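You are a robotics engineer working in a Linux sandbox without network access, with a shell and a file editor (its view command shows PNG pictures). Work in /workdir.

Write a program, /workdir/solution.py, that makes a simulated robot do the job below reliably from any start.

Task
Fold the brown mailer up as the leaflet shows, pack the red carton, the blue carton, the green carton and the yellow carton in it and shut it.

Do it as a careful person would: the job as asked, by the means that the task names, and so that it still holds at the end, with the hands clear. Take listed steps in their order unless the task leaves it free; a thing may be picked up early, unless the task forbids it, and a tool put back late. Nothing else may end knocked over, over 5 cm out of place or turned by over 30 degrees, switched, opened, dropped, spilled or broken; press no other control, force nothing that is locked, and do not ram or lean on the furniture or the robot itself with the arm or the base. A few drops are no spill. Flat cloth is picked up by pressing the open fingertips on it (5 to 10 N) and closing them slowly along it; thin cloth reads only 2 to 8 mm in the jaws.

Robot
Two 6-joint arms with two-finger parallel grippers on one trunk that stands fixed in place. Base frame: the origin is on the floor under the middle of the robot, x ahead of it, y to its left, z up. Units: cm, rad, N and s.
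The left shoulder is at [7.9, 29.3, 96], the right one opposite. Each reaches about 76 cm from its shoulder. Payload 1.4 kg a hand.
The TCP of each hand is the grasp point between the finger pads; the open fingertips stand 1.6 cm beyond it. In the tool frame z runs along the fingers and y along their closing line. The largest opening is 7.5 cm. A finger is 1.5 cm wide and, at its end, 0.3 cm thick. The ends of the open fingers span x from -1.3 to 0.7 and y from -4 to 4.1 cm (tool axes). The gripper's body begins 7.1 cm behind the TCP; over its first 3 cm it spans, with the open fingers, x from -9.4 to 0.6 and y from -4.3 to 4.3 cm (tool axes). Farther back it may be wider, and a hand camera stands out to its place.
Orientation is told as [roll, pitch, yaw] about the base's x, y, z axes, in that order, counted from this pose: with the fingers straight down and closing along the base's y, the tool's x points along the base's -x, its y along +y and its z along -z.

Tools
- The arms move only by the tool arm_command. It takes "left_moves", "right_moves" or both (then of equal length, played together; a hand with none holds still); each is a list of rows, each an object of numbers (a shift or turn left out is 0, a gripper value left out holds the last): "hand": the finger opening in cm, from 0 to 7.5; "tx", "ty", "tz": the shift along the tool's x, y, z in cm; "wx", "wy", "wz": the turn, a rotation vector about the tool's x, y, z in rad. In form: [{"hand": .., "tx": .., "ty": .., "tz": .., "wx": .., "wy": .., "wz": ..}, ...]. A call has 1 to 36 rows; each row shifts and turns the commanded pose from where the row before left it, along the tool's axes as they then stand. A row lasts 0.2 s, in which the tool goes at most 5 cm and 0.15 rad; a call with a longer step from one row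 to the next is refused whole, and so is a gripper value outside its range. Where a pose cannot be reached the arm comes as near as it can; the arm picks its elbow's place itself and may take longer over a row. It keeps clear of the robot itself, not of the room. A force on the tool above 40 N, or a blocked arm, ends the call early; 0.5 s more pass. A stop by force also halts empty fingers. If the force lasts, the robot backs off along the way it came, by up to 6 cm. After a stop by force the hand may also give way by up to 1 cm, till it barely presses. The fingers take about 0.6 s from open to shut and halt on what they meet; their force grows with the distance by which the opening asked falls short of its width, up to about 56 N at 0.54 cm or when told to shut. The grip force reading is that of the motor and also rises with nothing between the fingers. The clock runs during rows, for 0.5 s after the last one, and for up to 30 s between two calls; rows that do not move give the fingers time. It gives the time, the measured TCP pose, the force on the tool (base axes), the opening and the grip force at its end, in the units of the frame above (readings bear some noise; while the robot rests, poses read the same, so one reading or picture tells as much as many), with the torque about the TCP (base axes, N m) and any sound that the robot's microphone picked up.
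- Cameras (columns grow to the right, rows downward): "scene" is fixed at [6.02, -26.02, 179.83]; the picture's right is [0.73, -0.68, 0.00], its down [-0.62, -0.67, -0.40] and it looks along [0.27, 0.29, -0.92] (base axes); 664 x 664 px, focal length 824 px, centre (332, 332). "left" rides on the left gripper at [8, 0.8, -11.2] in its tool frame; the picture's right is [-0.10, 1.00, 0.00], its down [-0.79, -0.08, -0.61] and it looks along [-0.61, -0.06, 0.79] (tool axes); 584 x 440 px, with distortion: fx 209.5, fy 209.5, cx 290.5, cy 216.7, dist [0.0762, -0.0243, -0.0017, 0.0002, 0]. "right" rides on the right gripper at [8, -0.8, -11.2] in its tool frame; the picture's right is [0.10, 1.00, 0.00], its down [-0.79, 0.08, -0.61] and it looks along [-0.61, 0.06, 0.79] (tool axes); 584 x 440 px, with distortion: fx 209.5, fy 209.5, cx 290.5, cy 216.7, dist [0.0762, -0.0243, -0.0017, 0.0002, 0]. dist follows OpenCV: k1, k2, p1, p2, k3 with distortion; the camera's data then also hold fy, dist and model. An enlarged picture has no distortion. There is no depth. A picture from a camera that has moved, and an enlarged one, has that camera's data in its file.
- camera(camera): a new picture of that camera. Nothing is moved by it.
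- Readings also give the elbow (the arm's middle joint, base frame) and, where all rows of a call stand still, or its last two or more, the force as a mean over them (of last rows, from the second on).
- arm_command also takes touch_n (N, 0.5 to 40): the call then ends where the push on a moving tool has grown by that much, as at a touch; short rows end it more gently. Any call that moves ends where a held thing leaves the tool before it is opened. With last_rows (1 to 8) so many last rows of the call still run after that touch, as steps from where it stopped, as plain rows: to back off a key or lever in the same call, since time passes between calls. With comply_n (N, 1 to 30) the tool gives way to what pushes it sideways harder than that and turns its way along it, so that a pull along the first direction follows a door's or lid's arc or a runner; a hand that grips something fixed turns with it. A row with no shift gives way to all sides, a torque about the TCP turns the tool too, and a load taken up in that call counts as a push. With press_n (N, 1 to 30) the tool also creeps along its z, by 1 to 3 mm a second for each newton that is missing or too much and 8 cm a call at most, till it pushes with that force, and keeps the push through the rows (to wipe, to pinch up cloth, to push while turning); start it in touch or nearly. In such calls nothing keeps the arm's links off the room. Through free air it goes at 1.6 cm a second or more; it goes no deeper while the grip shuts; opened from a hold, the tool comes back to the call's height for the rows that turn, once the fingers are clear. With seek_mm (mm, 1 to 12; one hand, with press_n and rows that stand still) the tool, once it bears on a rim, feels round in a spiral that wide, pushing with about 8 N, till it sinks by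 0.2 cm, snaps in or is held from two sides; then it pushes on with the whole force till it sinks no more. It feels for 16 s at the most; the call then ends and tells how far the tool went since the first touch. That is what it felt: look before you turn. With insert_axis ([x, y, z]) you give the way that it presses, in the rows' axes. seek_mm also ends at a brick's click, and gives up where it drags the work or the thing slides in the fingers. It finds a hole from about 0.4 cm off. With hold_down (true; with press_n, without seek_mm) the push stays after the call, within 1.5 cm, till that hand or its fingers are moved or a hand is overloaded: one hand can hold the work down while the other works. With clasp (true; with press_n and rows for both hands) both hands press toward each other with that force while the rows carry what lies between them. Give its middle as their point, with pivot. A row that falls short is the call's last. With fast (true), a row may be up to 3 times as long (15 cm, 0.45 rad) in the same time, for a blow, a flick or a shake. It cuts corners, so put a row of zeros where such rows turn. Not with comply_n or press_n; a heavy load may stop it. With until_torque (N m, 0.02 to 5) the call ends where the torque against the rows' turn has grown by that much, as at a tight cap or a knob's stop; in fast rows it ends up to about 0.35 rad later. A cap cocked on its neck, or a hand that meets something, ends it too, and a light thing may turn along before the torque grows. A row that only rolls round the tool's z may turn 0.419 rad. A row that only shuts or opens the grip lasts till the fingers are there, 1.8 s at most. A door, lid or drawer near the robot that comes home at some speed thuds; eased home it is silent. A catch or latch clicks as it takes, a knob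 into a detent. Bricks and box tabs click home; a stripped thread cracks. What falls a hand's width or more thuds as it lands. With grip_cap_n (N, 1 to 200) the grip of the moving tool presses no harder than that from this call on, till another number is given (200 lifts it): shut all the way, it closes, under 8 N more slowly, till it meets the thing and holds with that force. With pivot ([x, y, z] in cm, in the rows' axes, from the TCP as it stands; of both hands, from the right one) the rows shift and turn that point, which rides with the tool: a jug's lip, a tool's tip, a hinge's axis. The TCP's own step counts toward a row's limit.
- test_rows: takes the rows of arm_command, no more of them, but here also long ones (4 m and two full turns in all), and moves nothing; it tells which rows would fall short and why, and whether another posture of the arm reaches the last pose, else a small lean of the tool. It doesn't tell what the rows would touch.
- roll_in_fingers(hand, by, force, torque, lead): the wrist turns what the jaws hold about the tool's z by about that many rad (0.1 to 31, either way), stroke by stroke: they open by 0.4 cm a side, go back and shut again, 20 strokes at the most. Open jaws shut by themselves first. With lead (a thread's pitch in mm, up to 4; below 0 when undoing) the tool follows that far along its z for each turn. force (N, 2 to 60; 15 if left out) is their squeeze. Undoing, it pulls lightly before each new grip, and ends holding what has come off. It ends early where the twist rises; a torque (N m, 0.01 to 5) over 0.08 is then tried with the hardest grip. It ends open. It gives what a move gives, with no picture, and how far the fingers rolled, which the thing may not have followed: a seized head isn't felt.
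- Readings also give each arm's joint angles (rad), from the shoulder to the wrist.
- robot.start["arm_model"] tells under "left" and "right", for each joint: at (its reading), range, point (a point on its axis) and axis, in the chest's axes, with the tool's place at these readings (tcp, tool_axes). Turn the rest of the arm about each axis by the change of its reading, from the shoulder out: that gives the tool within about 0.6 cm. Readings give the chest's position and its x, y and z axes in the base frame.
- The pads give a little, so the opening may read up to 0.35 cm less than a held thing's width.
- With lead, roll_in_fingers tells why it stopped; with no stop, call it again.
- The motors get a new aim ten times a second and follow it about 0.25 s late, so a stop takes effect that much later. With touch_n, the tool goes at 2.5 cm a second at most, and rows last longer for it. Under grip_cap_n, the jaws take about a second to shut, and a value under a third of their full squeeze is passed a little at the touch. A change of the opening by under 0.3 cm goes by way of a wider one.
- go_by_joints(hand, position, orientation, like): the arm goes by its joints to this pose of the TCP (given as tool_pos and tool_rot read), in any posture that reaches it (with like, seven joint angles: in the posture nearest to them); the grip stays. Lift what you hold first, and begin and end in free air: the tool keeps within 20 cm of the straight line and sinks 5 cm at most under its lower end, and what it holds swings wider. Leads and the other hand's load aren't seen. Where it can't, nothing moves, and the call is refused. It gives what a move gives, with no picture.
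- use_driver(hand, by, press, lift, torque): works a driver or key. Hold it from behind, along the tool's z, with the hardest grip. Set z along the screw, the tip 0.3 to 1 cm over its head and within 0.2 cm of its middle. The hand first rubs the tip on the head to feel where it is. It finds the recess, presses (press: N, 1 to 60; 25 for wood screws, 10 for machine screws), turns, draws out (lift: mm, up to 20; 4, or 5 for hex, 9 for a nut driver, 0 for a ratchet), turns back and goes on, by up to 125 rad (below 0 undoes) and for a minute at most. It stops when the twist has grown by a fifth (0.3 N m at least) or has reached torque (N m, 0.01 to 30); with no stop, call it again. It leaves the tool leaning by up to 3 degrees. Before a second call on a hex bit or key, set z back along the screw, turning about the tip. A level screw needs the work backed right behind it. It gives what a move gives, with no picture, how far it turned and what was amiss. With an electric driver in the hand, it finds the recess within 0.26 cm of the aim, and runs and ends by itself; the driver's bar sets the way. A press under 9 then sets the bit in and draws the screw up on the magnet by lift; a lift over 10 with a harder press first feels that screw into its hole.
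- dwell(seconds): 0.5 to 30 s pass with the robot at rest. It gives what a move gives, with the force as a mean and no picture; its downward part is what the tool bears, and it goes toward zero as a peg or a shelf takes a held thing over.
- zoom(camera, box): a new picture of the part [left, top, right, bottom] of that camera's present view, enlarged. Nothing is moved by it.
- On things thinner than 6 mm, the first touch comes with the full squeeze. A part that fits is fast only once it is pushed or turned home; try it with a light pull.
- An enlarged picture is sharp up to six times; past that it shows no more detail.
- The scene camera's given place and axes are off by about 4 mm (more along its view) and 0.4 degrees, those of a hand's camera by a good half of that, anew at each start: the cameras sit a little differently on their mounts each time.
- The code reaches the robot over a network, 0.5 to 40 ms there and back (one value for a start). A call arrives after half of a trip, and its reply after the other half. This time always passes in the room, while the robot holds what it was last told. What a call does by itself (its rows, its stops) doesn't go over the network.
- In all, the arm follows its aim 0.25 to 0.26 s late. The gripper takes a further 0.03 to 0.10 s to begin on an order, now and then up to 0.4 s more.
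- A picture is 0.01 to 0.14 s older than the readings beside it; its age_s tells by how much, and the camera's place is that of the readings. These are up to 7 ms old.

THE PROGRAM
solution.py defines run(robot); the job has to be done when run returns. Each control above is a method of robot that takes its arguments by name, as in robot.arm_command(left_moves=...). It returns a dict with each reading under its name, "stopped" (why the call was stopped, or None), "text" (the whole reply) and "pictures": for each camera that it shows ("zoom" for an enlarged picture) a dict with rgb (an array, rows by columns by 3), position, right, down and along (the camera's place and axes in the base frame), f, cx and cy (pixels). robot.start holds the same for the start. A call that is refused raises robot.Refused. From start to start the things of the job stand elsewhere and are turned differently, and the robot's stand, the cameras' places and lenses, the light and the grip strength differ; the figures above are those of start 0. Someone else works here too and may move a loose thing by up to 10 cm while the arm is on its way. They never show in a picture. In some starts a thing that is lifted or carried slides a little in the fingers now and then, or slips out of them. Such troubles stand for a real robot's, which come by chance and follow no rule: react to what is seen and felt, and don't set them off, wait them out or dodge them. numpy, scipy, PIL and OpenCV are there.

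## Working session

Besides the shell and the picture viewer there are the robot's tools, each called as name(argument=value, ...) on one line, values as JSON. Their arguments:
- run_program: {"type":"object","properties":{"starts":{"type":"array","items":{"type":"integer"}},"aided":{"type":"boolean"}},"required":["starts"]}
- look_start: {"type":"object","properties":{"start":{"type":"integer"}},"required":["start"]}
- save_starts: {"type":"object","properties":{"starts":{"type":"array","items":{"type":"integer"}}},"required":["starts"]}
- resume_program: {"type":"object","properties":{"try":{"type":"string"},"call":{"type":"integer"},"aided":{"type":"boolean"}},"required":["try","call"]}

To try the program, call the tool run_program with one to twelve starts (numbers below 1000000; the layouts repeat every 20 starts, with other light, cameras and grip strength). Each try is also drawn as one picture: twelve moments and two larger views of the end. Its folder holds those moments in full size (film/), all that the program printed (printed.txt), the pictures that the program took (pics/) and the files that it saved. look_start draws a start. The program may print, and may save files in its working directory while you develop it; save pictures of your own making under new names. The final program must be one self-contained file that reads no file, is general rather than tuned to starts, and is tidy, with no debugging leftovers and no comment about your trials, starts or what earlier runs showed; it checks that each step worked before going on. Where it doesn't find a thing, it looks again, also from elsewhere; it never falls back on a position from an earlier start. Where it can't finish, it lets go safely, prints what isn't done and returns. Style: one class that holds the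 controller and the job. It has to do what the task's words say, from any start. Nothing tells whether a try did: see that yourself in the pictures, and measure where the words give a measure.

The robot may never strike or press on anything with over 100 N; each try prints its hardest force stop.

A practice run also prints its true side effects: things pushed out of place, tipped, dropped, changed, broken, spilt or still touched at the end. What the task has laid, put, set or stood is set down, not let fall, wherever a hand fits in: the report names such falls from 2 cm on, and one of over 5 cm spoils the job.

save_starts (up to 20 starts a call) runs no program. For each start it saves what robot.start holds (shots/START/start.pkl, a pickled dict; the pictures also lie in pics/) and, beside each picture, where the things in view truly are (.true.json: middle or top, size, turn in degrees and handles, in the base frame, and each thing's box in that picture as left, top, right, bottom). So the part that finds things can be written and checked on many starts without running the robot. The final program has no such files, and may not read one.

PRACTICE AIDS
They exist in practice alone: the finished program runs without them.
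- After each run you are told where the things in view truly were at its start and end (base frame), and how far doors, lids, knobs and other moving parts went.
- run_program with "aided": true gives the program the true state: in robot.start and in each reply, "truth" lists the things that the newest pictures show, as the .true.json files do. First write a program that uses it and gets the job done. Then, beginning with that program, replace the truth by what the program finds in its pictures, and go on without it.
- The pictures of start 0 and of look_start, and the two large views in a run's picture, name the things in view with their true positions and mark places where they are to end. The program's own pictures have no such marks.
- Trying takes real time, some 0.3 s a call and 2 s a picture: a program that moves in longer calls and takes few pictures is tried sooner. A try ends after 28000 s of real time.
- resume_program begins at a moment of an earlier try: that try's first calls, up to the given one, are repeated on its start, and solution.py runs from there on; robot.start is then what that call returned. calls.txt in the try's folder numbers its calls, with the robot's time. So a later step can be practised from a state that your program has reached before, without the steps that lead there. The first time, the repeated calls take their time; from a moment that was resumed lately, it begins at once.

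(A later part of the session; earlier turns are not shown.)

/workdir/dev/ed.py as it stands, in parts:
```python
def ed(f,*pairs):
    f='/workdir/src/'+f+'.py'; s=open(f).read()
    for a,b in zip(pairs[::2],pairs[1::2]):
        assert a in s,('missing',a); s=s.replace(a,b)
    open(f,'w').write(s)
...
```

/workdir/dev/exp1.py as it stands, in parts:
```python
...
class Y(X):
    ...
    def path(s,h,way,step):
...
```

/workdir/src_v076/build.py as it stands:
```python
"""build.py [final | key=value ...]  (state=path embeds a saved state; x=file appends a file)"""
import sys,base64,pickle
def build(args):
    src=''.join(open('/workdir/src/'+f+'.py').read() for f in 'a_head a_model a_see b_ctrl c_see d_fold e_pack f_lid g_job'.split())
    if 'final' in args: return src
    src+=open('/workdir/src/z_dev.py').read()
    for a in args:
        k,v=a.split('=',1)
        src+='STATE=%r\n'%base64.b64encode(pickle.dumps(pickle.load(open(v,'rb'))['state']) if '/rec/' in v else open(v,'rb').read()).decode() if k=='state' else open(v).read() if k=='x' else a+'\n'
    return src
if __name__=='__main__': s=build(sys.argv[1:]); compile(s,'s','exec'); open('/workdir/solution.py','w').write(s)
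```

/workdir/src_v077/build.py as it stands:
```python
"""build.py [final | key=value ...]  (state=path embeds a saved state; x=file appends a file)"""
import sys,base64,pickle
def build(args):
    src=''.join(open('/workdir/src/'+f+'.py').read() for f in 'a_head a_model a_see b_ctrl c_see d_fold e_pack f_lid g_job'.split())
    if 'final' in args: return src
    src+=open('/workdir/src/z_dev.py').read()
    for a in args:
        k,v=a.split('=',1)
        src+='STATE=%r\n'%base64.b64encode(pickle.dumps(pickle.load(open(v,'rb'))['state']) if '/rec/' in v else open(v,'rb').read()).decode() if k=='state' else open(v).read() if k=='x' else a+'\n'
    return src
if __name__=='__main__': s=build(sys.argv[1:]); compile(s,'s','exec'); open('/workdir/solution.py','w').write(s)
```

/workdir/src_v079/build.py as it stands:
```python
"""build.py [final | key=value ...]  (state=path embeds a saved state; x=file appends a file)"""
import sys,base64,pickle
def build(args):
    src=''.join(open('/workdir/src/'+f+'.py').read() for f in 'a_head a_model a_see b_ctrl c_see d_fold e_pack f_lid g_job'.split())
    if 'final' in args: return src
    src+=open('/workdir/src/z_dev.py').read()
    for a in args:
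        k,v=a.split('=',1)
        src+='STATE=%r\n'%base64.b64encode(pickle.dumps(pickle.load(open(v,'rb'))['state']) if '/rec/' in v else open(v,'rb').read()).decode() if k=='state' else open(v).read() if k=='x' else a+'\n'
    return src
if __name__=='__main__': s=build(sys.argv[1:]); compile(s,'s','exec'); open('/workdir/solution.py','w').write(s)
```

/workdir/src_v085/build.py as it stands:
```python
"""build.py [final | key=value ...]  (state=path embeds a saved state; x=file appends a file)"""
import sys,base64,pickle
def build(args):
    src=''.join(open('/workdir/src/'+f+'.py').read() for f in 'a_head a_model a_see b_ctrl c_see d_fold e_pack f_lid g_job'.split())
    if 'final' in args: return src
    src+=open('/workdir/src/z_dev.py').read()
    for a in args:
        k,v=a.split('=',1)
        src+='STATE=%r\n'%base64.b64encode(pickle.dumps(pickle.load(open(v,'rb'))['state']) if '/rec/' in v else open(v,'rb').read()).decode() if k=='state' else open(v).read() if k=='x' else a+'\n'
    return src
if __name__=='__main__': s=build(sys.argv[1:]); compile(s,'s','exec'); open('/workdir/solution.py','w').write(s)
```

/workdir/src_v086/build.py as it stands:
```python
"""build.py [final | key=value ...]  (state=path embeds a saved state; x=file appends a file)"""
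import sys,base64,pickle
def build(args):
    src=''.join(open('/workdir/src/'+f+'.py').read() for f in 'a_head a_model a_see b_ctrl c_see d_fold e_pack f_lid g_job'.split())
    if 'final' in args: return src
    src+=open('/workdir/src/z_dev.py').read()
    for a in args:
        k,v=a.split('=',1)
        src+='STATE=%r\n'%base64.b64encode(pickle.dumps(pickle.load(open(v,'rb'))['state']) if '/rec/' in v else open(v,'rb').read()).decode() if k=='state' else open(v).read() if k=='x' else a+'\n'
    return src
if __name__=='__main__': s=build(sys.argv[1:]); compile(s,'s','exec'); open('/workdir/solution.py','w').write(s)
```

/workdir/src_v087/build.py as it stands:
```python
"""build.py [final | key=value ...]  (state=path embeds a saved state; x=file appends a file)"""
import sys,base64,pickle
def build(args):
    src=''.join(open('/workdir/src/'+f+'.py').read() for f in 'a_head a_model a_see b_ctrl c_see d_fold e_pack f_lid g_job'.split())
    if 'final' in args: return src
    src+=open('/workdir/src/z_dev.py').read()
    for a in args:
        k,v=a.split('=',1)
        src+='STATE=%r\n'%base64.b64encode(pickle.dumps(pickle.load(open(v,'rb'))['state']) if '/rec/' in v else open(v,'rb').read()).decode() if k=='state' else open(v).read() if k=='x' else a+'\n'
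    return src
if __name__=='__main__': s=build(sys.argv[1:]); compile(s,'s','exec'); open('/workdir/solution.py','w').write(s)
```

```bash
cd /workdir; cat dev/rec.py | head -60; sed -n 1,170p src/z_dev.py
```

```text
import sys,time,json,glob; sys.path[:0]=['/workdir/dev','/workdir/src']
from build import build
exec(compile(build([]),'sol','exec'))
class Play:
    def __init__(s,pic): s.pic=pic
    def camera(s,camera): return dict(pictures={camera:s.pic})
    def zoom(s,**k): return dict(pictures=dict(zoom=s.pic))
def raw(f):
    d=pickle.load(open(f,'rb')); d['f']=f; return d
def load(d):
    if isinstance(d,str): d=raw(d)
    j=MailerJob.__new__(MailerJob); j.__dict__.update(thaw(d['state'])); pic=dict(d['pic']); pic['rgb']=cv2.imdecode(pic['rgb'],1); j.robot=Play(pic); j.rgb=pic['rgb']; j.n=d['n']
    return j,j.view(j.why['eye'])
def draw(rgb,v,state,col=(0,255,0)):
    P,N,k,sil=contours(v,shape_of(state)); im=rgb[...,::-1].copy(); e=cv2.Canny((v.blocked<999).astype('u1')*255,50,100)>0; im[e]=(255,0,0)
    for p,s in zip(project(v.camera,P),sil): cv2.circle(im,tuple((p*4).astype(int)),6,col if s else (0,0,255),-1,cv2.LINE_AA,2)
    return im
def sheet(ims,cols,size,out='/tmp/m.png'):
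    T=[]
    for im in ims:
        k=size/max(im.shape[:2]); im=cv2.resize(im,None,fx=k,fy=k,interpolation=cv2.INTER_AREA); t=np.zeros((size,size,3),'u1'); t[:im.shape[0],:im.shape[1]]=im[:size,:size]; T.append(t)
    T+=[T[0]*0]*(-len(T)%cols); cv2.imwrite(out,np.vstack([np.hstack(T[i:i+cols]) for i in range(0,len(T),cols)]))


# ======================================================================== DEV
import pickle, sys, base64, traceback, os
np.set_printoptions(suppress=True, linewidth=250, precision=2)
TN = {'front wall': 'front', 'back wall': 'back', 'lid': 'lid', 'tuck flap': 'tuck'}
SH = {'base': 'tip', 'front': 'F', 'back': 'B', 'lid': 'Lid', 'tuck': 'T'}
for s_ in SIDES:
    for a_, b_, c_ in (('front ear', 'front ear', 'fe'), ('back ear', 'back ear', 'be'), ('outer wall', 'outer', 'o'), ('wall top', 'top', 't'), ('inner wall', 'inner', 'i'), ('lid wing', 'wing', 'w')):
        TN[NAME[s_] + ' ' + a_] = (b_, s_); SH[b_, s_] = NAME[s_][0].upper() + c_
fm = lambda v, d=1: ','.join('%.*f' % (d, x + 0) for x in v)
class Tap:
    def __init__(t, r, job): t.r = r; t.job = job; t.start = r.start; t.Refused = r.Refused; t.n = 0
    def __getattr__(t, k):
        def f(**kw):
            t.n += 1; out = getattr(t.r, k)(**kw); t.job.absorb(out); t.job.keep(k, kw, out); return out
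        return f
class Dev(MailerJob):
    def __init__(s, robot):
        s.log = open('log.txt', 'w'); s.T = dict(fold=dict.fromkeys(HINGES, 0.), cartons={}); s.shown = dict(s.T['fold']); s.recs = []; s.stand_in = type(robot).__name__ == 'Sim'
        tap = Tap(robot, s)
        if STATE:
            d = pickle.loads(base64.b64decode(STATE)); tap.n = d.pop('n'); s.__dict__.update(thaw(d)); s.robot = tap
            for a in s.arm.values(): vars(a).setdefault('adrift', False)
        else: MailerJob.__init__(s, tap)
        s.absorb(robot.start)
    def say(s, *a): print(*a, file=s.log, flush=True)
    def absorb(s, out):
        s.fresh = set()
        for t in out.get('truth', []):
            if t['name'] == 'brown mailer': s.T['raw'] = vec(*t['centre'][:2], (t['yaw'] + 180) % 180 - 90)
            if 'map' in s.T and 'centre' in t and 'yaw' in t:
                (a, A), (b, B) = map(frame, s.T['map']); t = dict(t, centre=(a + A @ B.T @ (t['centre'] - b)).tolist(), yaw=t['yaw'] + s.T['map'][0][2] - s.T['map'][1][2])
            if t['name'] == 'brown mailer': s.T['box'] = vec(*t['centre'][:2], (t['yaw'] + 180) % 180 - 90); s.T['z'] = t['centre'][2] - 74; s.T['tilt'] = s.T['fold']['base'] = t['tilt']; s.fresh.add('box')
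            elif 'now' in t: s.T['fold'][TN[t['name'][13:]]] = t['now']; s.fresh.add(TN[t['name'][13:]]); s.T.setdefault('when', {})[TN[t['name'][13:]]] = s.robot.n
            elif t['name'].endswith('carton'): s.T['cartons'][t['name'][:-7]] = t
    def keep(s, k, kw, out):
        if k in ('zoom', 'camera') and out.get('pictures') and SAVE:
            pic = dict(list(out['pictures'].values())[0]); pic['rgb'] = cv2.imencode('.png', pic['rgb'])[1]
            os.makedirs('rec', exist_ok=True); pickle.dump(dict(n=s.robot.n, k=k, kw=kw, pic=pic, truth=out.get('truth'), T=s.T, state=s.frozen()), open('rec/%04d.pkl' % s.robot.n, 'wb'))
    def tr(s, full=False):
        if 'box' not in s.T: return ''
        o = 'box %s/%.0f' % (fm(s.T['box']), s.T['tilt'])
        for k, a in list(s.T['fold'].items())[1:]:
            if abs(a - s.shown[k]) > 2 or (full and abs(a) > 1.5): o += ' %s=%.0f' % (SH[k], a); s.shown[k] = a
        return o
    def caller(s):
        f = sys._getframe(2)
        while f.f_code.co_name in ('go', 'move', 'settle'): f = f.f_back
        return f.f_code.co_name
    def move(s, ways, **kw):
        h = list(ways)[0]
        if s.caller() in SPLIT and len(ways) == 1 and len(ways[h]) > 1:
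            for w in ways[h][:-1]: s.move({h: [w]}, **dict(kw, wait=0)); PICS and s.view(SCENE, corners(frame(s.box)[0] + 10 * Z, vec(9, 14, 12)))
            return s.move({h: ways[h][-1:]}, **kw)
        try: MailerJob.move(s, ways, **kw)
        finally:
            h = list(ways)[0]; L = s.reading; a = s.aim(h).p; F = s.to_box(h, frame(s.box)[0] + L[NAME[h] + '_contact_force']).p; st = s.solve(h, *s.arm[h].aim[:2], s.arm[h].q)[1]
            s.say('%d %.0f %s %s @%s e%s F%s w%.2f' % (s.robot.n, L['t'], s.caller(), NAME[h][0], fm(a), fm(s.tip(h) - a), fm(F, 0), s.width(h)), 'STRAIN%d' % st if st > 4 else '', s.tr())
            if s.stand_in and s.caller() in SNAP: s.robot.r.snap(s.caller())
    def play(s, rows, options):
        out = MailerJob.play(s, rows, options); x = [l for l in s.reading['text'].split('\n') if 'heard' in l or 'HIT' in l]
        s.absorb(s.reading)
        if out[0] or x: s.say('  !!', (out[0] or '').replace("(the readings are from after the stop)", "")[:150], *x)
        return out
    def frozen(s):
        return freeze({k: v for k, v in s.__dict__.items() if k not in ('log', 'recs', 'robot', 'stand_in', 'steps')} | dict(n=s.robot.n, reading={k: v for k, v in s.reading.items() if k != 'pictures'}))
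    def mark(s, name):
        pickle.dump(s.frozen(), open('state_%s.pkl' % name, 'wb')); s.say('== MARK', name, 'call', s.robot.n, 't', s.reading['t'], s.tr(True))
        if s.stand_in: s.robot.r.dump(name)
    def until(s, what, *a, **k):
        s.say('--', what); MailerJob.until(s, what, *a, **k)
    def blind(s): return s.stand_in and not RENDER
    def true_cartons(s):
        return {c: Block(vec(*t['centre'][:2], t['yaw']), CARTON) for c, t in s.T['cartons'].items()}
    def survey(s):
        if not s.blind(): return MailerJob.survey(s)
        s.box = s.T['box']; s.cartons = s.true_cartons(); o, A = frame(s.box)
        P = np.vstack([o + p.outline @ A.T for p in PANELS.values()] + [block_points(c) for c in s.cartons.values()])[:, :2]; s.table = np.array([P.min(0), P.max(0)]); s.leaflet = vec(s.box[0] + 31, s.box[1]); s.lead = s.lead_hand(); s.choose_work_place()
    def look(s, *hinges):
        s.asked = hinges; s.looks = getattr(s, 'looks', 0) + 1
        if s.blind(): s.robot.zoom()
        elif TRUTH: s.mailer_views(s.state(), 3)
        else:
            n0 = s.robot.n; pri = dict(s.fold)
            try: MailerJob.look(s, *hinges)
            except InterruptedError:
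                if not GUARD: s.say('  GUARD LOST', n0 + 1); raise
                s.say('  GUARD lost')
            if s.robot.n - n0 > 3: s.say('  WIDE look', n0 + 1, s.robot.n - n0)
        if TRUTH or s.blind(): s.box = s.T['box'] + NOISE * np.random.randn(3) * [.1, .1, .5]; s.fold.update(s.T['fold']); s.say('  look', s.tr(), *['[%s=%.0f%s]' % (SH[h], s.fold[h], '' if s.robot.n - s.T.get('when', {}).get(h, 0) < 4 else '?') for h in hinges])
        else:
            new = lambda h: h == 'base' or s.T.get('when', {}).get(h, 0) > n0
            s.say('  look', n0 + 1, fm(s.box), *['[%s=%.0f]' % (SH[h], s.fold[h]) for h in hinges], *(['| err', fm(s.box - s.T['box'])] + ['%s%+.0f%s' % (SH[h], s.fold[h] - a, '' if new(h) else '?') for h, a in s.T['fold'].items() if abs(s.fold[h] - a) > (2 if h in hinges else 5) and (new(h) or h in hinges)] if 'box' in s.T else []))
            if 'box' in s.T:
                bad = [h for h, a in s.T['fold'].items() if new(h) and abs(s.fold[h] - a) > (25 if h[0] in ('top', 'inner') else 12)]
                far = np.abs((s.box - s.T['box']) * [1, 1, .25]).max() > .8
                if bad or far: s.say('  GUARD', n0 + 1, 'pose' * bool(far), *['%s %.0f>%.0f(%.0f)' % (SH[h], pri[h], s.fold[h], s.T['fold'][h]) for h in bad])
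                if far and GUARD: s.box = s.T['box']
                if GUARD: s.fold.update({h: s.T['fold'][h] for h in s.T['fold'] if h in bad or (far and new(h))})
    def find_cartons(s, *a):
        if s.blind(): s.look(); s.cartons = s.true_cartons()
        else: MailerJob.find_cartons(s, *a)
        s.say('  cartons', *['%s %s/%.0f' % (c, fm(s.to_box(1, frame(b.pose)[0]).p[:2]), (b.pose[2] - s.box[2]) % 180) for c, b in s.cartons.items()])
    def see_carton(s, eye, colour, guess):
        if s.blind(): return 0, s.true_cartons()[colour]
        m, b = MailerJob.see_carton(s, eye, colour, guess)
        if b: s.say('  see', NAME[eye], '%.2f' % m, s.cerr(colour, b), '' if b.size[2] == 2 else 'TIPPED')
        return m, b
    def cerr(s, c, b):
        if c not in s.T['cartons']: return c + ' ?'
        e = b.pose - s.true_cartons()[c].pose; e[2] = (e[2] + 90) % 180 - 90; return c + ' ' + fm(e)
    def find_blank(s, *a):
        MailerJob.find_blank(s, *a); s.say('  blank', fm(s.box, 2), s.tr(), 'leaflet', s.leaflet)
        if 'raw' in s.T: s.T['map'] = s.box.copy(), s.T['raw']; s.T['box'] = s.box.copy()
    def calibrate(s, h):
        global fit_arm; keep = fit_arm; got = []
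        def spy(arm, sg): got[:] = sg; return keep(arm, sg)
        fit_arm = spy
        try: ok = MailerJob.calibrate(s, h)
        finally: fit_arm = keep
        arm = s.arm[h]; E = []
        for q, seen in got:
            p, R = true_pose(arm, q, arm.fit); c = mounted(arm.lens, p, R, arm.fit); W = seen.R @ c.R.T; E.append(np.r_[seen.p + W @ (p - c.p) - p, np.degrees(rotation_vector(W))])
        s.say('  CAL', NAME[h], len(got), 'rms', fm(np.std(E, 0), 2), 'fit', fm(arm.fit, 1)); return ok
    def view(s, eye, points=None):
        f = sys._getframe(1); who = []
        while f.f_back: who.append(f.f_code.co_name); f = f.f_back
        s.why = dict(eye=eye, who=who, hinges=getattr(s, 'asked', ())); return MailerJob.view(s, eye, points)
def freeze(x):
    if isinstance(x, SimpleNamespace): return ('__ns', freeze(vars(x)))
    if hasattr(x, '_fields'): return ('__nt', type(x).__name__, [freeze(v) for v in x])
    if isinstance(x, dict): return {k: freeze(v) for k, v in x.items()}
    return [freeze(v) for v in x] if isinstance(x, list) else x
def thaw(x):
    if isinstance(x, tuple) and len(x) and isinstance(x[0], str):
        if x[0] == '__ns': return SimpleNamespace(**thaw(x[1]))
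        if x[0] == '__nt': return globals()[x[1]](*thaw(x[2]))
    if isinstance(x, dict): return {k: thaw(v) for k, v in x.items()}
    return [thaw(v) for v in x] if isinstance(x, list) else x
GUARD = False; ANCHOR = False; SPLIT = (); PICS = False; RENDER = False; STATE = None; TRUTH = True; SAVE = True; NOISE = 0; SNAP = (); FIRST = 0; LAST = 9; EXTRA = None
def run(robot):
    j = Dev(robot); globals()['print'] = lambda *a, **k: __import__('builtins').print(*a, **(k or dict(file=j.log, flush=True)))
    try:
        if ANCHOR: [j.anchor(h) for h in SIDES if not j.arm[h].holds]
        steps = [(name, lambda k=k, step=step: (step(), j.mark(k + 1))) for k, (name, step) in list(enumerate(j.steps()))[FIRST:LAST]]
        j.steps = lambda: steps; j.run()
        if EXTRA: EXTRA(j)
    except Exception:
        j.say('FAILED', ''.join(traceback.format_exc().splitlines(True)[-1 if sys.exc_info()[0] is RuntimeError else -8:]))
    j.say('END', j.tr(True))
```

```bash
cd /workdir; python3 - <<'E'
import sys; sys.path.insert(0,'dev')
from ed import ed
ed('e_pack',"slots = [(2.3, 3.35, 16), (-1.45, 3.35, 1), (2.3, -3.2, 16), (-1.45, -3.2, 1)]","slots = [(2.3, 3.35, 16), (-1.5, 3.35, 6.5), (2.3, -3.2, 16), (-1.5, -3.2, 6.5)]")
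E
python3 src/build.py TRUTH=False GUARD=False; grep -n "slots = \[" solution.py
```

```text
1607:        slots = [(2.3, 3.35, 16), (-1.5, 3.35, 6.5), (2.3, -3.2, 16), (-1.5, -3.2, 6.5)]
```

run_program(starts=[243,143,91,138,173,211,160,250], aided=true)

```text
start 243: the program ran to its end; ended at 1036 s after 687 calls; force stops 0; side effects: none; picture: runs/092_start243/film.png
truly, at the start (base frame, cm): brown mailer middle [33.4, 13.6, 74.1], turned -90.0 degrees; red carton middle [42.4, 36.0, 75.0], turned 20.0 degrees; brown mailer inside top [33.8, 13.6, 74.3], turned -90.0 degrees; blue carton middle [49.9, -8.8, 75.0], turned -11.0 degrees; green carton middle [50.6, 34.1, 75.0], turned 70.0 degrees; yellow carton middle [55.6, -0.5, 75.0], turned 110.0 degrees; brown mailer left front ear middle [25.6, 24.3, 74.1], turned to -0.0 degrees (shut 90.0, open 0.0); brown mailer left wall top middle [33.3, 28.3, 74.1], turned to -0.0 degrees (shut 90.0, open 0.0); brown mailer left inner wall middle [33.3, 31.3, 74.1], turned to -0.0 degrees (shut 90.0, open 0.0); brown mailer left outer wall middle [33.3, 25.2, 74.1], turned to -0.0 degrees (shut 90.0, open 0.0); brown mailer left back ear middle [41.1, 24.4, 74.1], turned to 0.0 degrees (shut 90.0, open 0.0); brown mailer front wall middle [25.5, 13.6, 74.1], turned to 0.0 degrees (shut 90.0, open 0.0); brown mailer back wall middle [41.3, 13.6, 74.1], turned to -0.0 degrees (shut 90.0, open 0.0); brown mailer left lid wing middle [49.0, 23.4, 74.1], turned to 0.0 degrees (shut 90.0, open 0.0); brown mailer right front ear middle [25.7, 2.8, 74.1], turned to -0.0 degrees (shut 90.0, open 0.0); brown mailer lid middle [49.0, 13.7, 74.1], turned to -0.0 degrees (shut 90.0, open 0.0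)
truly, at the end (base frame, cm): brown mailer middle [38.0, 6.6, 74.1], turned -88.0 degrees; red carton middle [41.1, 10.1, 75.3], turned -88.0 degrees; brown mailer inside top [38.4, 6.7, 74.3], turned -88.0 degrees; blue carton middle [41.0, 3.4, 75.3], turned -89.0 degrees; green carton middle [36.8, 10.3, 75.3], turned -88.0 degrees; yellow carton middle [36.7, 3.4, 75.3], turned 93.0 degrees; brown mailer right wall top middle [38.4, -1.9, 79.7], turned to 80.5 degrees (shut 90.0, open 0.0); brown mailer left wall top middle [37.7, 15.2, 79.7], turned to 79.5 degrees (shut 90.0, open 0.0); brown mailer right outer wall middle [38.4, -2.2, 76.9], turned to 89.6 degrees (shut 90.0, open 0.0); brown mailer left outer wall middle [37.6, 15.5, 76.9], turned to 89.6 degrees (shut 90.0, open 0.0); brown mailer right front ear middle [35.2, -2.0, 77.0], turned to 89.4 degrees (shut 90.0, open 0.0); brown mailer right inner wall middle [38.4, -1.5, 77.1], turned to 98.6 degrees (shut 90.0, open 0.0); brown mailer right lid wing middle [38.4, -0.9, 77.4], turned to 93.0 degrees (shut 90.0, open 0.0); brown mailer left back ear middle [40.5, 15.3, 76.7], turned to 89.5 degrees (shut 90.0, open 0.0); brown mailer left inner wall middle [37.7, 14.8, 77.1], turned to 99.6 degrees (shut 90.0, open 0.0); brown mailer right back ear middle [41.2, -1.7, 76.7], turned to 89.5 degrees (shut 90.0, open 0.0)
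truly, parts that move: brown mailer left front ear turns from 90 (shut) to 0 (open) degrees: -0 at the start, -28.2 to 149.1 on the way, 89.4 at the end; brown mailer left wall top turns from 90 (shut) to 0 (open) degrees: -0 at the start, -0 to 99.2 on the way, 79.5 at the end; brown mailer left inner wall turns from 90 (shut) to 0 (open) degrees: -0 at the start, -0 to 110.5 on the way, 99.6 at the end; brown mailer left outer wall turns from 90 (shut) to 0 (open) degrees: -0 at the start, -0 to 90.5 on the way, 89.6 at the end; brown mailer left back ear turns from 90 (shut) to 0 (open) degrees: 0 at the start, -19.8 to 137.5 on the way, 89.5 at the end; brown mailer front wall turns from 90 (shut) to 0 (open) degrees: 0 at the start, 0 to 148.9 on the way, 84.1 at the end; brown mailer back wall turns from 90 (shut) to 0 (open) degrees: -0 at the start, -0.1 to 151.6 on the way, 91.4 at the end; brown mailer left lid wing turns from 90 (shut) to 0 (open) degrees: 0 at the start, 0 to 163.1 on the way, 93.6 at the end

start 143: the program ran to its end; ended at 969 s after 675 calls; force stops 0; side effects: none; picture: runs/092_start143/film.png
truly, at the start (base frame, cm): brown mailer middle [33.4, 13.6, 74.1], turned -90.0 degrees; red carton middle [42.4, 36.0, 75.0], turned 20.0 degrees; brown mailer inside top [33.8, 13.6, 74.3], turned -90.0 degrees; blue carton middle [49.9, -8.8, 75.0], turned -11.0 degrees; green carton middle [50.6, 34.1, 75.0], turned 70.0 degrees; yellow carton middle [55.6, -0.5, 75.0], turned 110.0 degrees; brown mailer left inner wall middle [33.3, 31.3, 74.1], turned to -0.0 degrees (shut 90.0, open 0.0); brown mailer left wall top middle [33.3, 28.3, 74.1], turned to -0.0 degrees (shut 90.0, open 0.0); brown mailer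 left outer wall middle [33.3, 25.2, 74.1], turned to -0.0 degrees (shut 90.0, open 0.0); brown mailer left back ear middle [41.1, 24.4, 74.1], turned to 0.0 degrees (shut 90.0, open 0.0); brown mailer left front ear middle [25.6, 24.3, 74.1], turned to -0.0 degrees (shut 90.0, open 0.0); brown mailer left lid wing middle [49.0, 23.4, 74.1], turned to 0.0 degrees (shut 90.0, open 0.0); brown mailer back wall middle [41.3, 13.6, 74.1], turned to -0.0 degrees (shut 90.0, open 0.0); brown mailer front wall middle [25.5, 13.6, 74.1], turned to 0.0 degrees (shut 90.0, open 0.0); brown mailer lid middle [49.0, 13.7, 74.1], turned to -0.0 degrees (shut 90.0, open 0.0); brown mailer tuck flap middle [56.4, 13.7, 74.1], turned to -0.0 degrees (shut 90.0, open 0.0)
truly, at the end (base frame, cm): brown mailer middle [37.6, 6.5, 74.1], turned -88.0 degrees; red carton middle [40.5, 9.6, 75.3], turned -87.0 degrees; brown mailer inside top [38.0, 6.5, 74.3], turned -88.0 degrees; blue carton middle [41.0, 3.0, 75.3], turned 92.0 degrees; green carton middle [36.4, 10.4, 75.3], turned 92.0 degrees; yellow carton middle [36.5, 3.6, 75.3], turned 92.0 degrees; brown mailer right wall top middle [37.9, -2.0, 79.7], turned to 80.3 degrees (shut 90.0, open 0.0); brown mailer left wall top middle [37.3, 15.0, 79.7], turned to 80.5 degrees (shut 90.0, open 0.0); brown mailer right outer wall middle [37.9, -2.3, 76.9], turned to 89.6 degrees (shut 90.0, open 0.0); brown mailer right front ear middle [34.8, -2.1, 76.9], turned to 89.4 degrees (shut 90.0, open 0.0); brown mailer left outer wall middle [37.3, 15.4, 76.9], turned to 89.6 degrees (shut 90.0, open 0.0); brown mailer right inner wall middle [37.9, -1.6, 77.1], turned to 98.8 degrees (shut 90.0, open 0.0); brown mailer right lid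 wing middle [37.9, -1.0, 77.4], turned to 94.5 degrees (shut 90.0, open 0.0); brown mailer right back ear middle [40.8, -1.9, 76.7], turned to 89.5 degrees (shut 90.0, open 0.0); brown mailer left inner wall middle [37.3, 14.7, 77.1], turned to 98.7 degrees (shut 90.0, open 0.0); brown mailer left back ear middle [40.1, 15.1, 76.7], turned to 89.5 degrees (shut 90.0, open 0.0)
truly, parts that move: brown mailer left inner wall turns from 90 (shut) to 0 (open) degrees: -0 at the start, -0 to 109.8 on the way, 98.7 at the end; brown mailer left wall top turns from 90 (shut) to 0 (open) degrees: -0 at the start, -0 to 98.9 on the way, 80.5 at the end; brown mailer left outer wall turns from 90 (shut) to 0 (open) degrees: -0 at the start, -0 to 90.5 on the way, 89.6 at the end; brown mailer left back ear turns from 90 (shut) to 0 (open) degrees: 0 at the start, -21.2 to 141.9 on the way, 89.5 at the end; brown mailer left front ear turns from 90 (shut) to 0 (open) degrees: -0 at the start, -31.6 to 149.7 on the way, 89.4 at the end; brown mailer left lid wing turns from 90 (shut) to 0 (open) degrees: 0 at the start, 0 to 164.4 on the way, 93.9 at the end; brown mailer back wall turns from 90 (shut) to 0 (open) degrees: -0 at the start, -0 to 152.2 on the way, 91.4 at the end; brown mailer front wall turns from 90 (shut) to 0 (open) degrees: 0 at the start, 0 to 149.5 on the way, 85.7 at the end

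start 91: the program ran to its end; ended at 915 s after 618 calls; force stops 0; side effects: none; picture: runs/092_start91/film.png
truly, at the start (base frame, cm): brown mailer middle [43.8, 0.8, 74.1], turned -76.0 degrees; red carton middle [52.0, 22.7, 75.0], turned -72.0 degrees; brown mailer inside top [44.1, 0.9, 74.3], turned -76.0 degrees; blue carton middle [36.7, -21.5, 75.0], turned -22.0 degrees; green carton middle [61.3, 21.0, 75.0], turned -130.0 degrees; yellow carton middle [59.0, -12.7, 75.0], turned -166.0 degrees; brown mailer right front ear middle [38.8, -11.5, 74.1], turned to -0.0 degrees (shut 90.0, open 0.0); brown mailer right wall top middle [47.3, -13.5, 74.1], turned to -0.0 degrees (shut 90.0, open 0.0); brown mailer right inner wall middle [48.0, -16.4, 74.1], turned to -0.0 degrees (shut 90.0, open 0.0); brown mailer right outer wall middle [46.5, -10.5, 74.1], turned to -0.0 degrees (shut 90.0, open 0.0); brown mailer front wall middle [36.1, -1.1, 74.1], turned to 0.0 degrees (shut 90.0, open 0.0); brown mailer right back ear middle [53.9, -7.7, 74.1], turned to 0.0 degrees (shut 90.0, open 0.0); brown mailer back wall middle [51.4, 2.7, 74.1], turned to -0.0 degrees (shut 90.0, open 0.0); brown mailer left front ear middle [33.6, 9.3, 74.1], turned to -0.0 degrees (shut 90.0, open 0.0); brown mailer right lid wing middle [61.3, -4.8, 74.1], turned to 0.0 degrees (shut 90.0, open 0.0); brown mailer left outer wall middle [41.0, 12.1, 74.1], turned to -0.0 degrees (shut 90.0, open 0.0)
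truly, at the end (base frame, cm): brown mailer middle [39.5, 4.4, 74.1], turned -87.0 degrees; red carton middle [42.7, 8.0, 75.3], turned -88.0 degrees; brown mailer inside top [39.9, 4.4, 74.3], turned -87.0 degrees; blue carton middle [43.0, 1.5, 75.3], turned 92.0 degrees; green carton middle [38.1, 7.6, 75.3], turned 92.0 degrees; yellow carton middle [38.8, 1.1, 75.3], turned -84.0 degrees; brown mailer left wall top middle [39.2, 12.9, 79.7], turned to 81.2 degrees (shut 90.0, open 0.0); brown mailer right wall top middle [39.9, -4.1, 79.7], turned to 81.6 degrees (shut 90.0, open 0.0); brown mailer left outer wall middle [39.1, 13.2, 76.9], turned to 89.5 degrees (shut 90.0, open 0.0); brown mailer right outer wall middle [39.9, -4.5, 76.9], turned to 89.5 degrees (shut 90.0, open 0.0); brown mailer left back ear middle [42.0, 13.0, 76.7], turned to 89.5 degrees (shut 90.0, open 0.0); brown mailer left inner wall middle [39.2, 12.5, 77.1], turned to 97.9 degrees (shut 90.0, open 0.0); brown mailer right front ear middle [36.8, -4.3, 76.9], turned to 89.4 degrees (shut 90.0, open 0.0); brown mailer right inner wall middle [39.9, -3.8, 77.1], turned to 97.6 degrees (shut 90.0, open 0.0); brown mailer left front ear middle [36.1, 12.7, 76.9], turned to 89.4 degrees (shut 90.0, open 0.0); brown mailer left lid wing middle [39.3, 11.9, 77.4], turned to 95.0 degrees (shut 90.0, open 0.0)
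truly, parts that move: brown mailer right front ear turns from 90 (shut) to 0 (open) degrees: -0 at the start, -58.6 to 141.3 on the way, 89.4 at the end; brown mailer right wall top turns from 90 (shut) to 0 (open) degrees: -0 at the start, -1 to 99.3 on the way, 81.6 at the end; brown mailer right inner wall turns from 90 (shut) to 0 (open) degrees: -0 at the start, -0 to 111.2 on the way, 97.6 at the end; brown mailer right outer wall turns from 90 (shut) to 0 (open) degrees: -0 at the start, -0.2 to 90.5 on the way, 89.5 at the end; brown mailer front wall turns from 90 (shut) to 0 (open) degrees: 0 at the start, 0 to 156.8 on the way, 86.2 at the end; brown mailer right back ear turns from 90 (shut) to 0 (open) degrees: 0 at the start, -46.9 to 146.2 on the way, 89.5 at the end; brown mailer back wall turns from 90 (shut) to 0 (open) degrees: -0 at the start, -0.1 to 152.9 on the way, 91.3 at the end; brown mailer left front ear turns from 90 (shut) to 0 (open) degrees: -0 at the start, -58.6 to 145.3 on the way, 89.4 at the end

start 138: the program ran to its end; ended at 918 s after 607 calls; force stops 0; side effects: none; picture: runs/092_start138/film.png
truly, at the start (base frame, cm): brown mailer middle [33.4, -9.3, 74.1], turned -99.0 degrees; red carton middle [45.1, 9.4, 75.0], turned -80.0 degrees; brown mailer inside top [33.8, -9.4, 74.3], turned -99.0 degrees; blue carton middle [41.1, -29.3, 75.0], turned 29.0 degrees; green carton middle [53.5, 6.1, 75.0], turned 137.0 degrees; yellow carton middle [51.9, -29.0, 75.0], turned -134.0 degrees; brown mailer right inner wall middle [30.7, -26.8, 74.1], turned to -0.0 degrees (shut 90.0, open 0.0); brown mailer right wall top middle [31.1, -23.8, 74.1], turned to -0.0 degrees (shut 90.0,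 open 0.0); brown mailer right outer wall middle [31.6, -20.8, 74.1], turned to -0.0 degrees (shut 90.0, open 0.0); brown mailer right back ear middle [39.4, -21.1, 74.1], turned to 0.0 degrees (shut 90.0, open 0.0); brown mailer right front ear middle [24.1, -18.7, 74.1], turned to -0.0 degrees (shut 90.0, open 0.0); brown mailer right lid wing middle [47.4, -21.4, 74.1], turned to 0.0 degrees (shut 90.0, open 0.0); brown mailer back wall middle [41.3, -10.6, 74.1], turned to -0.0 degrees (shut 90.0, open 0.0); brown mailer front wall middle [25.7, -8.1, 74.1], turned to 0.0 degrees (shut 90.0, open 0.0); brown mailer lid middle [48.9, -11.8, 74.1], turned to -0.0 degrees (shut 90.0, open 0.0); brown mailer tuck flap middle [56.2, -12.9, 74.1], turned to -0.0 degrees (shut 90.0, open 0.0)
truly, at the end (base frame, cm): brown mailer middle [37.3, -8.6, 74.1], turned -91.0 degrees; red carton middle [40.6, -5.4, 75.3], turned -91.0 degrees; brown mailer inside top [37.7, -8.6, 74.3], turned -91.0 degrees; blue carton middle [40.4, -12.2, 75.3], turned 89.0 degrees; yellow carton middle [36.0, -12.2, 75.3], turned -91.0 degrees; brown mailer left wall top middle [37.4, 0.0, 79.7], turned to 81.3 degrees (shut 90.0, open 0.0); brown mailer right wall top middle [37.1, -17.1, 79.7], turned to 80.6 degrees (shut 90.0, open 0.0); brown mailer left outer wall middle [37.4, 0.3, 76.9], turned to 89.5 degrees (shut 90.0, open 0.0); brown mailer right outer wall middle [37.1, -17.4, 76.9], turned to 89.6 degrees (shut 90.0, open 0.0); brown mailer left front ear middle [34.3, 0.0, 76.9], turned to 89.4 degrees (shut 90.0, open 0.0); brown mailer left inner wall middle [37.4, -0.4, 77.1], turned to 97.9 degrees (shut 90.0, open 0.0); brown mailer right inner wall middle [37.1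, -16.7, 77.1], turned to 98.5 degrees (shut 90.0, open 0.0); brown mailer right back ear middle [40.0, -17.1, 76.7], turned to 89.5 degrees (shut 90.0, open 0.0); brown mailer right front ear middle [34.0, -17.0, 76.9], turned to 89.4 degrees (shut 90.0, open 0.0); brown mailer left back ear middle [40.3, -0.1, 76.7], turned to 89.5 degrees (shut 90.0, open 0.0); brown mailer left lid wing middle [37.5, -1.0, 77.4], turned to 93.9 degrees (shut 90.0, open 0.0)
truly, parts that move: brown mailer right inner wall turns from 90 (shut) to 0 (open) degrees: -0 at the start, -0 to 110 on the way, 98.5 at the end; brown mailer right wall top turns from 90 (shut) to 0 (open) degrees: -0 at the start, -0 to 98.4 on the way, 80.6 at the end; brown mailer right outer wall turns from 90 (shut) to 0 (open) degrees: -0 at the start, -0 to 90.5 on the way, 89.6 at the end; brown mailer right back ear turns from 90 (shut) to 0 (open) degrees: 0 at the start, -6.5 to 142.8 on the way, 89.5 at the end; brown mailer right front ear turns from 90 (shut) to 0 (open) degrees: -0 at the start, -30.4 to 150.1 on the way, 89.4 at the end; brown mailer right lid wing turns from 90 (shut) to 0 (open) degrees: 0 at the start, 0 to 164 on the way, 94.1 at the end; brown mailer back wall turns from 90 (shut) to 0 (open) degrees: -0 at the start, -0 to 150.7 on the way, 91.4 at the end; brown mailer front wall turns from 90 (shut) to 0 (open) degrees: 0 at the start, 0 to 149.2 on the way, 86 at the end

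start 173: the program ran to its end; ended at 974 s after 679 calls; force stops 0; side effects: none; picture: runs/092_start173/film.png
truly, at the start (base frame, cm): brown mailer middle [29.3, 9.2, 74.1], turned -120.0 degrees; red carton middle [45.3, 19.9, 75.0], turned -70.0 degrees; brown mailer inside top [29.7, 9.0, 74.3], turned -120.0 degrees; blue carton middle [40.2, -19.1, 75.0], turned 75.0 degrees; green carton middle [51.7, 22.2, 75.0], turned -101.0 degrees; yellow carton middle [48.0, -14.7, 75.0], turned 172.0 degrees; brown mailer right lid wing middle [38.2, -7.0, 74.1], turned to 0.0 degrees (shut 90.0, open 0.0); brown mailer right back ear middle [30.8, -3.9, 74.1], turned to 0.0 degrees (shut 90.0, open 0.0); brown mailer right wall top middle [22.1, -3.5, 74.1], turned to -0.0 degrees (shut 90.0, open 0.0); brown mailer right inner wall middle [20.6, -6.1, 74.1], turned to -0.0 degrees (shut 90.0, open 0.0); brown mailer right outer wall middle [23.6, -0.8, 74.1], turned to -0.0 degrees (shut 90.0, open 0.0); brown mailer lid middle [42.9, 1.5, 74.1], turned to -0.0 degrees (shut 90.0, open 0.0); brown mailer back wall middle [36.2, 5.3, 74.1], turned to -0.0 degrees (shut 90.0, open 0.0); brown mailer left outer wall middle [35.1, 19.3, 74.1], turned to -0.0 degrees (shut 90.0, open 0.0); brown mailer front wall middle [22.5, 13.1, 74.1], turned to 0.0 degrees (shut 90.0, open 0.0); brown mailer left front ear middle [27.9, 22.4, 74.1], turned to -0.0 degrees (shut 90.0, open 0.0)
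truly, at the end (base frame, cm): brown mailer middle [33.6, 7.7, 74.1], turned -88.0 degrees; red carton middle [36.5, 10.9, 75.3], turned -85.0 degrees; brown mailer inside top [34.0, 7.7, 74.3], turned -88.0 degrees; blue carton middle [37.0, 4.4, 75.3], turned 92.0 degrees; yellow carton middle [32.3, 4.1, 75.3], turned -89.0 degrees; brown mailer right wall top middle [33.9, -0.8, 79.7], turned to 80.8 degrees (shut 90.0, open 0.0); brown mailer left wall top middle [33.3, 16.2, 79.7], turned to 81.9 degrees (shut 90.0, open 0.0); brown mailer right outer wall middle [33.9, -1.2, 76.9], turned to 89.6 degrees (shut 90.0, open 0.0); brown mailer left outer wall middle [33.3, 16.5, 76.9], turned to 89.5 degrees (shut 90.0, open 0.0); brown mailer right front ear middle [30.8, -0.9, 76.9], turned to 89.4 degrees (shut 90.0, open 0.0); brown mailer right inner wall middle [33.9, -0.5, 77.1], turned to 98.3 degrees (shut 90.0, open 0.0); brown mailer right lid wing middle [33.9, 0.1, 77.4], turned to 93.3 degrees (shut 90.0, open 0.0); brown mailer right back ear middle [36.7, -0.7, 76.7], turned to 89.5 degrees (shut 90.0, open 0.0); brown mailer left inner wall middle [33.3, 15.8, 77.1], turned to 97.3 degrees (shut 90.0, open 0.0); brown mailer left back ear middle [36.2, 16.3, 76.7], turned to 89.5 degrees (shut 90.0, open 0.0); brown mailer left front ear middle [30.3, 16.1, 76.9], turned to 89.4 degrees (shut 90.0, open 0.0)
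truly, parts that move: brown mailer right lid wing turns from 90 (shut) to 0 (open) degrees: 0 at the start, 0 to 162.9 on the way, 93.3 at the end; brown mailer right back ear turns from 90 (shut) to 0 (open) degrees: 0 at the start, -20.1 to 146.1 on the way, 89.5 at the end; brown mailer right wall top turns from 90 (shut) to 0 (open) degrees: -0 at the start, -0.9 to 98.8 on the way, 80.8 at the end; brown mailer right inner wall turns from 90 (shut) to 0 (open) degrees: -0 at the start, -0 to 110.1 on the way, 98.3 at the end; brown mailer right outer wall turns from 90 (shut) to 0 (open) degrees: -0 at the start, -0.2 to 90.5 on the way, 89.6 at the end; brown mailer lid turns from 90 (shut) to 0 (open) degrees: -0 at the start, -1.8 to 91.3 on the way, 91.3 at the end; brown mailer back wall turns from 90 (shut) to 0 (open) degrees: -0 at the start, -0 to 151.6 on the way, 91.4 at the end; brown mailer left outer wall turns from 90 (shut) to 0 (open) degrees: -0 at the start, -0 to 90.5 on the way, 89.5 at the end

start 211: the program ran to its end; ended at 931 s after 614 calls; force stops 0; side effects: none; picture: runs/092_start211/film.png
truly, at the start (base frame, cm): brown mailer middle [43.8, 0.8, 74.1], turned -76.0 degrees; red carton middle [52.0, 22.7, 75.0], turned -72.0 degrees; brown mailer inside top [44.1, 0.9, 74.3], turned -76.0 degrees; blue carton middle [36.7, -21.5, 75.0], turned -22.0 degrees; green carton middle [61.3, 21.0, 75.0], turned -130.0 degrees; yellow carton middle [59.0, -12.7, 75.0], turned -166.0 degrees; brown mailer left inner wall middle [39.5, 18.0, 74.1], turned to -0.0 degrees (shut 90.0, open 0.0); brown mailer right front ear middle [38.8, -11.5, 74.1], turned to -0.0 degrees (shut 90.0, open 0.0); brown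 mailer left wall top middle [40.2, 15.1, 74.1], turned to -0.0 degrees (shut 90.0, open 0.0); brown mailer front wall middle [36.1, -1.1, 74.1], turned to 0.0 degrees (shut 90.0, open 0.0); brown mailer left outer wall middle [41.0, 12.1, 74.1], turned to -0.0 degrees (shut 90.0, open 0.0); brown mailer left front ear middle [33.6, 9.3, 74.1], turned to -0.0 degrees (shut 90.0, open 0.0); brown mailer right outer wall middle [46.5, -10.5, 74.1], turned to -0.0 degrees (shut 90.0, open 0.0); brown mailer left back ear middle [48.7, 13.1, 74.1], turned to 0.0 degrees (shut 90.0, open 0.0); brown mailer right wall top middle [47.3, -13.5, 74.1], turned to -0.0 degrees (shut 90.0, open 0.0); brown mailer right inner wall middle [48.0, -16.4, 74.1], turned to -0.0 degrees (shut 90.0, open 0.0)
truly, at the end (base frame, cm): brown mailer middle [39.9, 4.0, 74.1], turned -88.0 degrees; red carton middle [43.0, 7.4, 75.3], turned -87.0 degrees; brown mailer inside top [40.3, 4.0, 74.3], turned -88.0 degrees; blue carton middle [43.3, 0.8, 75.3], turned 93.0 degrees; green carton middle [39.0, 7.1, 75.3], turned 93.0 degrees; yellow carton middle [39.0, 0.5, 75.3], turned -87.0 degrees; brown mailer left wall top middle [39.6, 12.5, 79.7], turned to 81.5 degrees (shut 90.0, open 0.0); brown mailer right wall top middle [40.2, -4.6, 79.7], turned to 80.4 degrees (shut 90.0, open 0.0); brown mailer left outer wall middle [39.6, 12.8, 76.9], turned to 89.5 degrees (shut 90.0, open 0.0); brown mailer right outer wall middle [40.2, -4.9, 76.9], turned to 89.6 degrees (shut 90.0, open 0.0); brown mailer left inner wall middle [39.6, 12.1, 77.1], turned to 97.7 degrees (shut 90.0, open 0.0); brown mailer right front ear middle [37.1, -4.7, 76.9], turned to 89.4 degrees (shut 90.0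, open 0.0); brown mailer left back ear middle [42.5, 12.6, 76.7], turned to 89.5 degrees (shut 90.0, open 0.0); brown mailer right inner wall middle [40.2, -4.2, 77.1], turned to 98.8 degrees (shut 90.0, open 0.0); brown mailer left front ear middle [36.5, 12.4, 76.9], turned to 89.4 degrees (shut 90.0, open 0.0); brown mailer left lid wing middle [39.7, 11.5, 77.4], turned to 95.6 degrees (shut 90.0, open 0.0)
truly, parts that move: brown mailer left inner wall turns from 90 (shut) to 0 (open) degrees: -0 at the start, -0 to 106 on the way, 97.7 at the end; brown mailer right front ear turns from 90 (shut) to 0 (open) degrees: -0 at the start, -65.2 to 145.6 on the way, 89.4 at the end; brown mailer left wall top turns from 90 (shut) to 0 (open) degrees: -0 at the start, -0 to 99.2 on the way, 81.5 at the end; brown mailer front wall turns from 90 (shut) to 0 (open) degrees: 0 at the start, 0 to 158.8 on the way, 85.8 at the end; brown mailer left outer wall turns from 90 (shut) to 0 (open) degrees: -0 at the start, -0.1 to 90.5 on the way, 89.5 at the end; brown mailer left front ear turns from 90 (shut) to 0 (open) degrees: -0 at the start, -65.2 to 147.8 on the way, 89.4 at the end; brown mailer right outer wall turns from 90 (shut) to 0 (open) degrees: -0 at the start, -0.2 to 90.5 on the way, 89.6 at the end; brown mailer left back ear turns from 90 (shut) to 0 (open) degrees: 0 at the start, -11.9 to 144 on the way, 89.5 at the end

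start 160: the program ran to its end; ended at 1092 s after 738 calls; force stops 0; side effects: none; picture: runs/092_start160/film.png
truly, at the start (base frame, cm): brown mailer middle [23.4, 1.6, 74.1], turned -111.0 degrees; red carton middle [45.8, 15.9, 75.0], turned -175.0 degrees; brown mailer inside top [23.8, 1.4, 74.3], turned -111.0 degrees; blue carton middle [39.7, -17.5, 75.0], turned -94.0 degrees; green carton middle [49.7, 22.9, 75.0], turned 155.0 degrees; yellow carton middle [50.1, -17.6, 75.0], turned -53.0 degrees; brown mailer right lid wing middle [34.6, -13.1, 74.1], turned to 0.0 degrees (shut 90.0, open 0.0); brown mailer right back ear middle [26.8, -11.2, 74.1], turned to 0.0 degrees (shut 90.0, open 0.0); brown mailer back wall middle [30.8, -1.3, 74.1], turned to -0.0 degrees (shut 90.0, open 0.0); brown mailer lid middle [38.0, -4.1, 74.1], turned to -0.0 degrees (shut 90.0, open 0.0); brown mailer left wall top middle [28.7, 15.3, 74.1], turned to -0.0 degrees (shut 90.0, open 0.0); brown mailer left outer wall middle [27.6, 12.4, 74.1], turned to -0.0 degrees (shut 90.0, open 0.0); brown mailer left inner wall middle [29.8, 18.1, 74.1], turned to -0.0 degrees (shut 90.0, open 0.0); brown mailer right outer wall middle [19.2, -9.2, 74.1], turned to -0.0 degrees (shut 90.0, open 0.0); brown mailer tuck flap middle [44.9, -6.8, 74.1], turned to -0.0 degrees (shut 90.0, open 0.0); brown mailer left back ear middle [34.5, 8.8, 74.1], turned to 0.0 degrees (shut 90.0, open 0.0)
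truly, at the end (base frame, cm): brown mailer middle [34.2, 0.6, 74.1], turned -87.0 degrees; brown mailer inside top [34.6, 0.6, 74.3], turned -87.0 degrees; blue carton middle [37.6, -2.5, 75.3], turned 93.0 degrees; yellow carton middle [33.3, -2.9, 75.3], turned -87.0 degrees; brown mailer right wall top middle [34.6, -7.9, 79.7], turned to 81.6 degrees (shut 90.0, open 0.0); brown mailer left wall top middle [33.8, 9.1, 79.7], turned to 80.1 degrees (shut 90.0, open 0.0); brown mailer right outer wall middle [34.6, -8.2, 76.9], turned to 89.5 degrees (shut 90.0, open 0.0); brown mailer right front ear middle [31.4, -8.0, 77.0], turned to 89.4 degrees (shut 90.0, open 0.0); brown mailer left outer wall middle [33.8, 9.5, 76.9], turned to 89.6 degrees (shut 90.0, open 0.0); brown mailer right inner wall middle [34.6, -7.5, 77.1], turned to 97.6 degrees (shut 90.0, open 0.0); brown mailer right lid wing middle [34.6, -7.0, 77.4], turned to 93.1 degrees (shut 90.0, open 0.0); brown mailer right back ear middle [37.4, -7.8, 76.7], turned to 89.5 degrees (shut 90.0, open 0.0); brown mailer left back ear middle [36.7, 9.2, 76.7], turned to 89.5 degrees (shut 90.0, open 0.0); brown mailer left inner wall middle [33.8, 8.7, 77.1], turned to 99.1 degrees (shut 90.0, open 0.0); brown mailer left front ear middle [30.7, 9.0, 77.0], turned to 89.4 degrees (shut 90.0, open 0.0); brown mailer left lid wing middle [33.9, 8.2, 77.4], turned to 94.5 degrees (shut 90.0, open 0.0)
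truly, parts that move: brown mailer right lid wing turns from 90 (shut) to 0 (open) degrees: 0 at the start, 0 to 162.4 on the way, 93.1 at the end; brown mailer right back ear turns from 90 (shut) to 0 (open) degrees: 0 at the start, -18.6 to 148.1 on the way, 89.5 at the end; brown mailer back wall turns from 90 (shut) to 0 (open) degrees: -0 at the start, -0 to 151.1 on the way, 91.4 at the end; brown mailer lid turns from 90 (shut) to 0 (open) degrees: -0 at the start, -3.2 to 91.3 on the way, 91.3 at the end; brown mailer left wall top turns from 90 (shut) to 0 (open) degrees: -0 at the start, -1 to 98.9 on the way, 80.1 at the end; brown mailer left outer wall turns from 90 (shut) to 0 (open) degrees: -0 at the start, -0.3 to 90.5 on the way, 89.6 at the end; brown mailer left inner wall turns from 90 (shut) to 0 (open) degrees: -0 at the start, -0 to 110.4 on the way, 99.1 at the end; brown mailer right outer wall turns from 90 (shut) to 0 (open) degrees: -0 at the start, -0 to 90.5 on the way, 89.5 at the end

start 250: the program ran to its end; ended at 999 s after 676 calls; force stops 0; side effects: none; picture: runs/092_start250/film.png
truly, at the start (base frame, cm): brown mailer middle [41.6, 9.3, 74.1], turned -115.0 degrees; red carton middle [54.9, 30.6, 75.0], turned 147.0 degrees; brown mailer inside top [41.9, 9.1, 74.3], turned -115.0 degrees; blue carton middle [47.2, -12.3, 75.0], turned 166.0 degrees; green carton middle [58.8, 19.8, 75.0], turned -65.0 degrees; yellow carton middle [61.2, -12.1, 75.0], turned -148.0 degrees; brown mailer left front ear middle [39.0, 22.3, 74.1], turned to -0.0 degrees (shut 90.0, open 0.0); brown mailer left inner wall middle [48.9, 25.4, 74.1], turned to -0.0 degrees (shut 90.0, open 0.0); brown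 mailer left wall top middle [47.7, 22.6, 74.1], turned to -0.0 degrees (shut 90.0, open 0.0); brown mailer right inner wall middle [34.2, -6.8, 74.1], turned to -0.0 degrees (shut 90.0, open 0.0); brown mailer left outer wall middle [46.4, 19.8, 74.1], turned to -0.0 degrees (shut 90.0, open 0.0)
truly, at the end (base frame, cm): brown mailer middle [36.3, 2.5, 74.1], turned -88.0 degrees; red carton middle [39.4, 6.1, 75.3], turned 92.0 degrees; brown mailer inside top [36.7, 2.5, 74.3], turned -88.0 degrees; blue carton middle [35.2, 6.4, 75.3], turned -89.0 degrees; green carton middle [39.7, -0.6, 75.3], turned -88.0 degrees; yellow carton middle [35.2, -0.8, 75.3], turned -88.0 degrees; brown mailer left wall top middle [36.0, 11.0, 79.7], turned to 82.1 degrees (shut 90.0, open 0.0); brown mailer right wall top middle [36.6, -6.0, 79.7], turned to 80.5 degrees (shut 90.0, open 0.0); brown mailer left outer wall middle [36.0, 11.4, 76.9], turned to 89.5 degrees (shut 90.0, open 0.0); brown mailer right outer wall middle [36.6, -6.3, 76.9], turned to 89.6 degrees (shut 90.0, open 0.0); brown mailer left inner wall middle [36.0, 10.7, 77.1], turned to 97.1 degrees (shut 90.0, open 0.0); brown mailer left back ear middle [38.8, 11.1, 76.7], turned to 89.5 degrees (shut 90.0, open 0.0); brown mailer right front ear middle [33.5, -6.1, 76.9], turned to 89.4 degrees (shut 90.0, open 0.0); brown mailer left front ear middle [32.9, 10.9, 76.9], turned to 89.4 degrees (shut 90.0, open 0.0); brown mailer right inner wall middle [36.6, -5.6, 77.1], turned to 98.6 degrees (shut 90.0, open 0.0); brown mailer left lid wing middle [36.1, 10.1, 77.4], turned to 93.9 degrees (shut 90.0, open 0.0)
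truly, parts that move: brown mailer left front ear turns from 90 (shut) to 0 (open) degrees: -0 at the start, -68.7 to 143.9 on the way, 89.4 at the end; brown mailer left inner wall turns from 90 (shut) to 0 (open) degrees: -0 at the start, -0 to 106.4 on the way, 97.1 at the end; brown mailer left wall top turns from 90 (shut) to 0 (open) degrees: -0 at the start, -0 to 98.6 on the way, 82.1 at the end; brown mailer right inner wall turns from 90 (shut) to 0 (open) degrees: -0 at the start, -0 to 113.2 on the way, 98.6 at the end; brown mailer left outer wall turns from 90 (shut) to 0 (open) degrees: -0 at the start, -0 to 90.5 on the way, 89.5 at the end; brown mailer front wall turns from 90 (shut) to 0 (open) degrees: 0 at the start, 0 to 159.5 on the way, 85.9 at the end; brown mailer left back ear turns from 90 (shut) to 0 (open) degrees: 0 at the start, -23.5 to 145.2 on the way, 89.5 at the end; brown mailer back wall turns from 90 (shut) to 0 (open) degrees: -0 at the start, -0.1 to 153.3 on the way, 91.4 at the end
```

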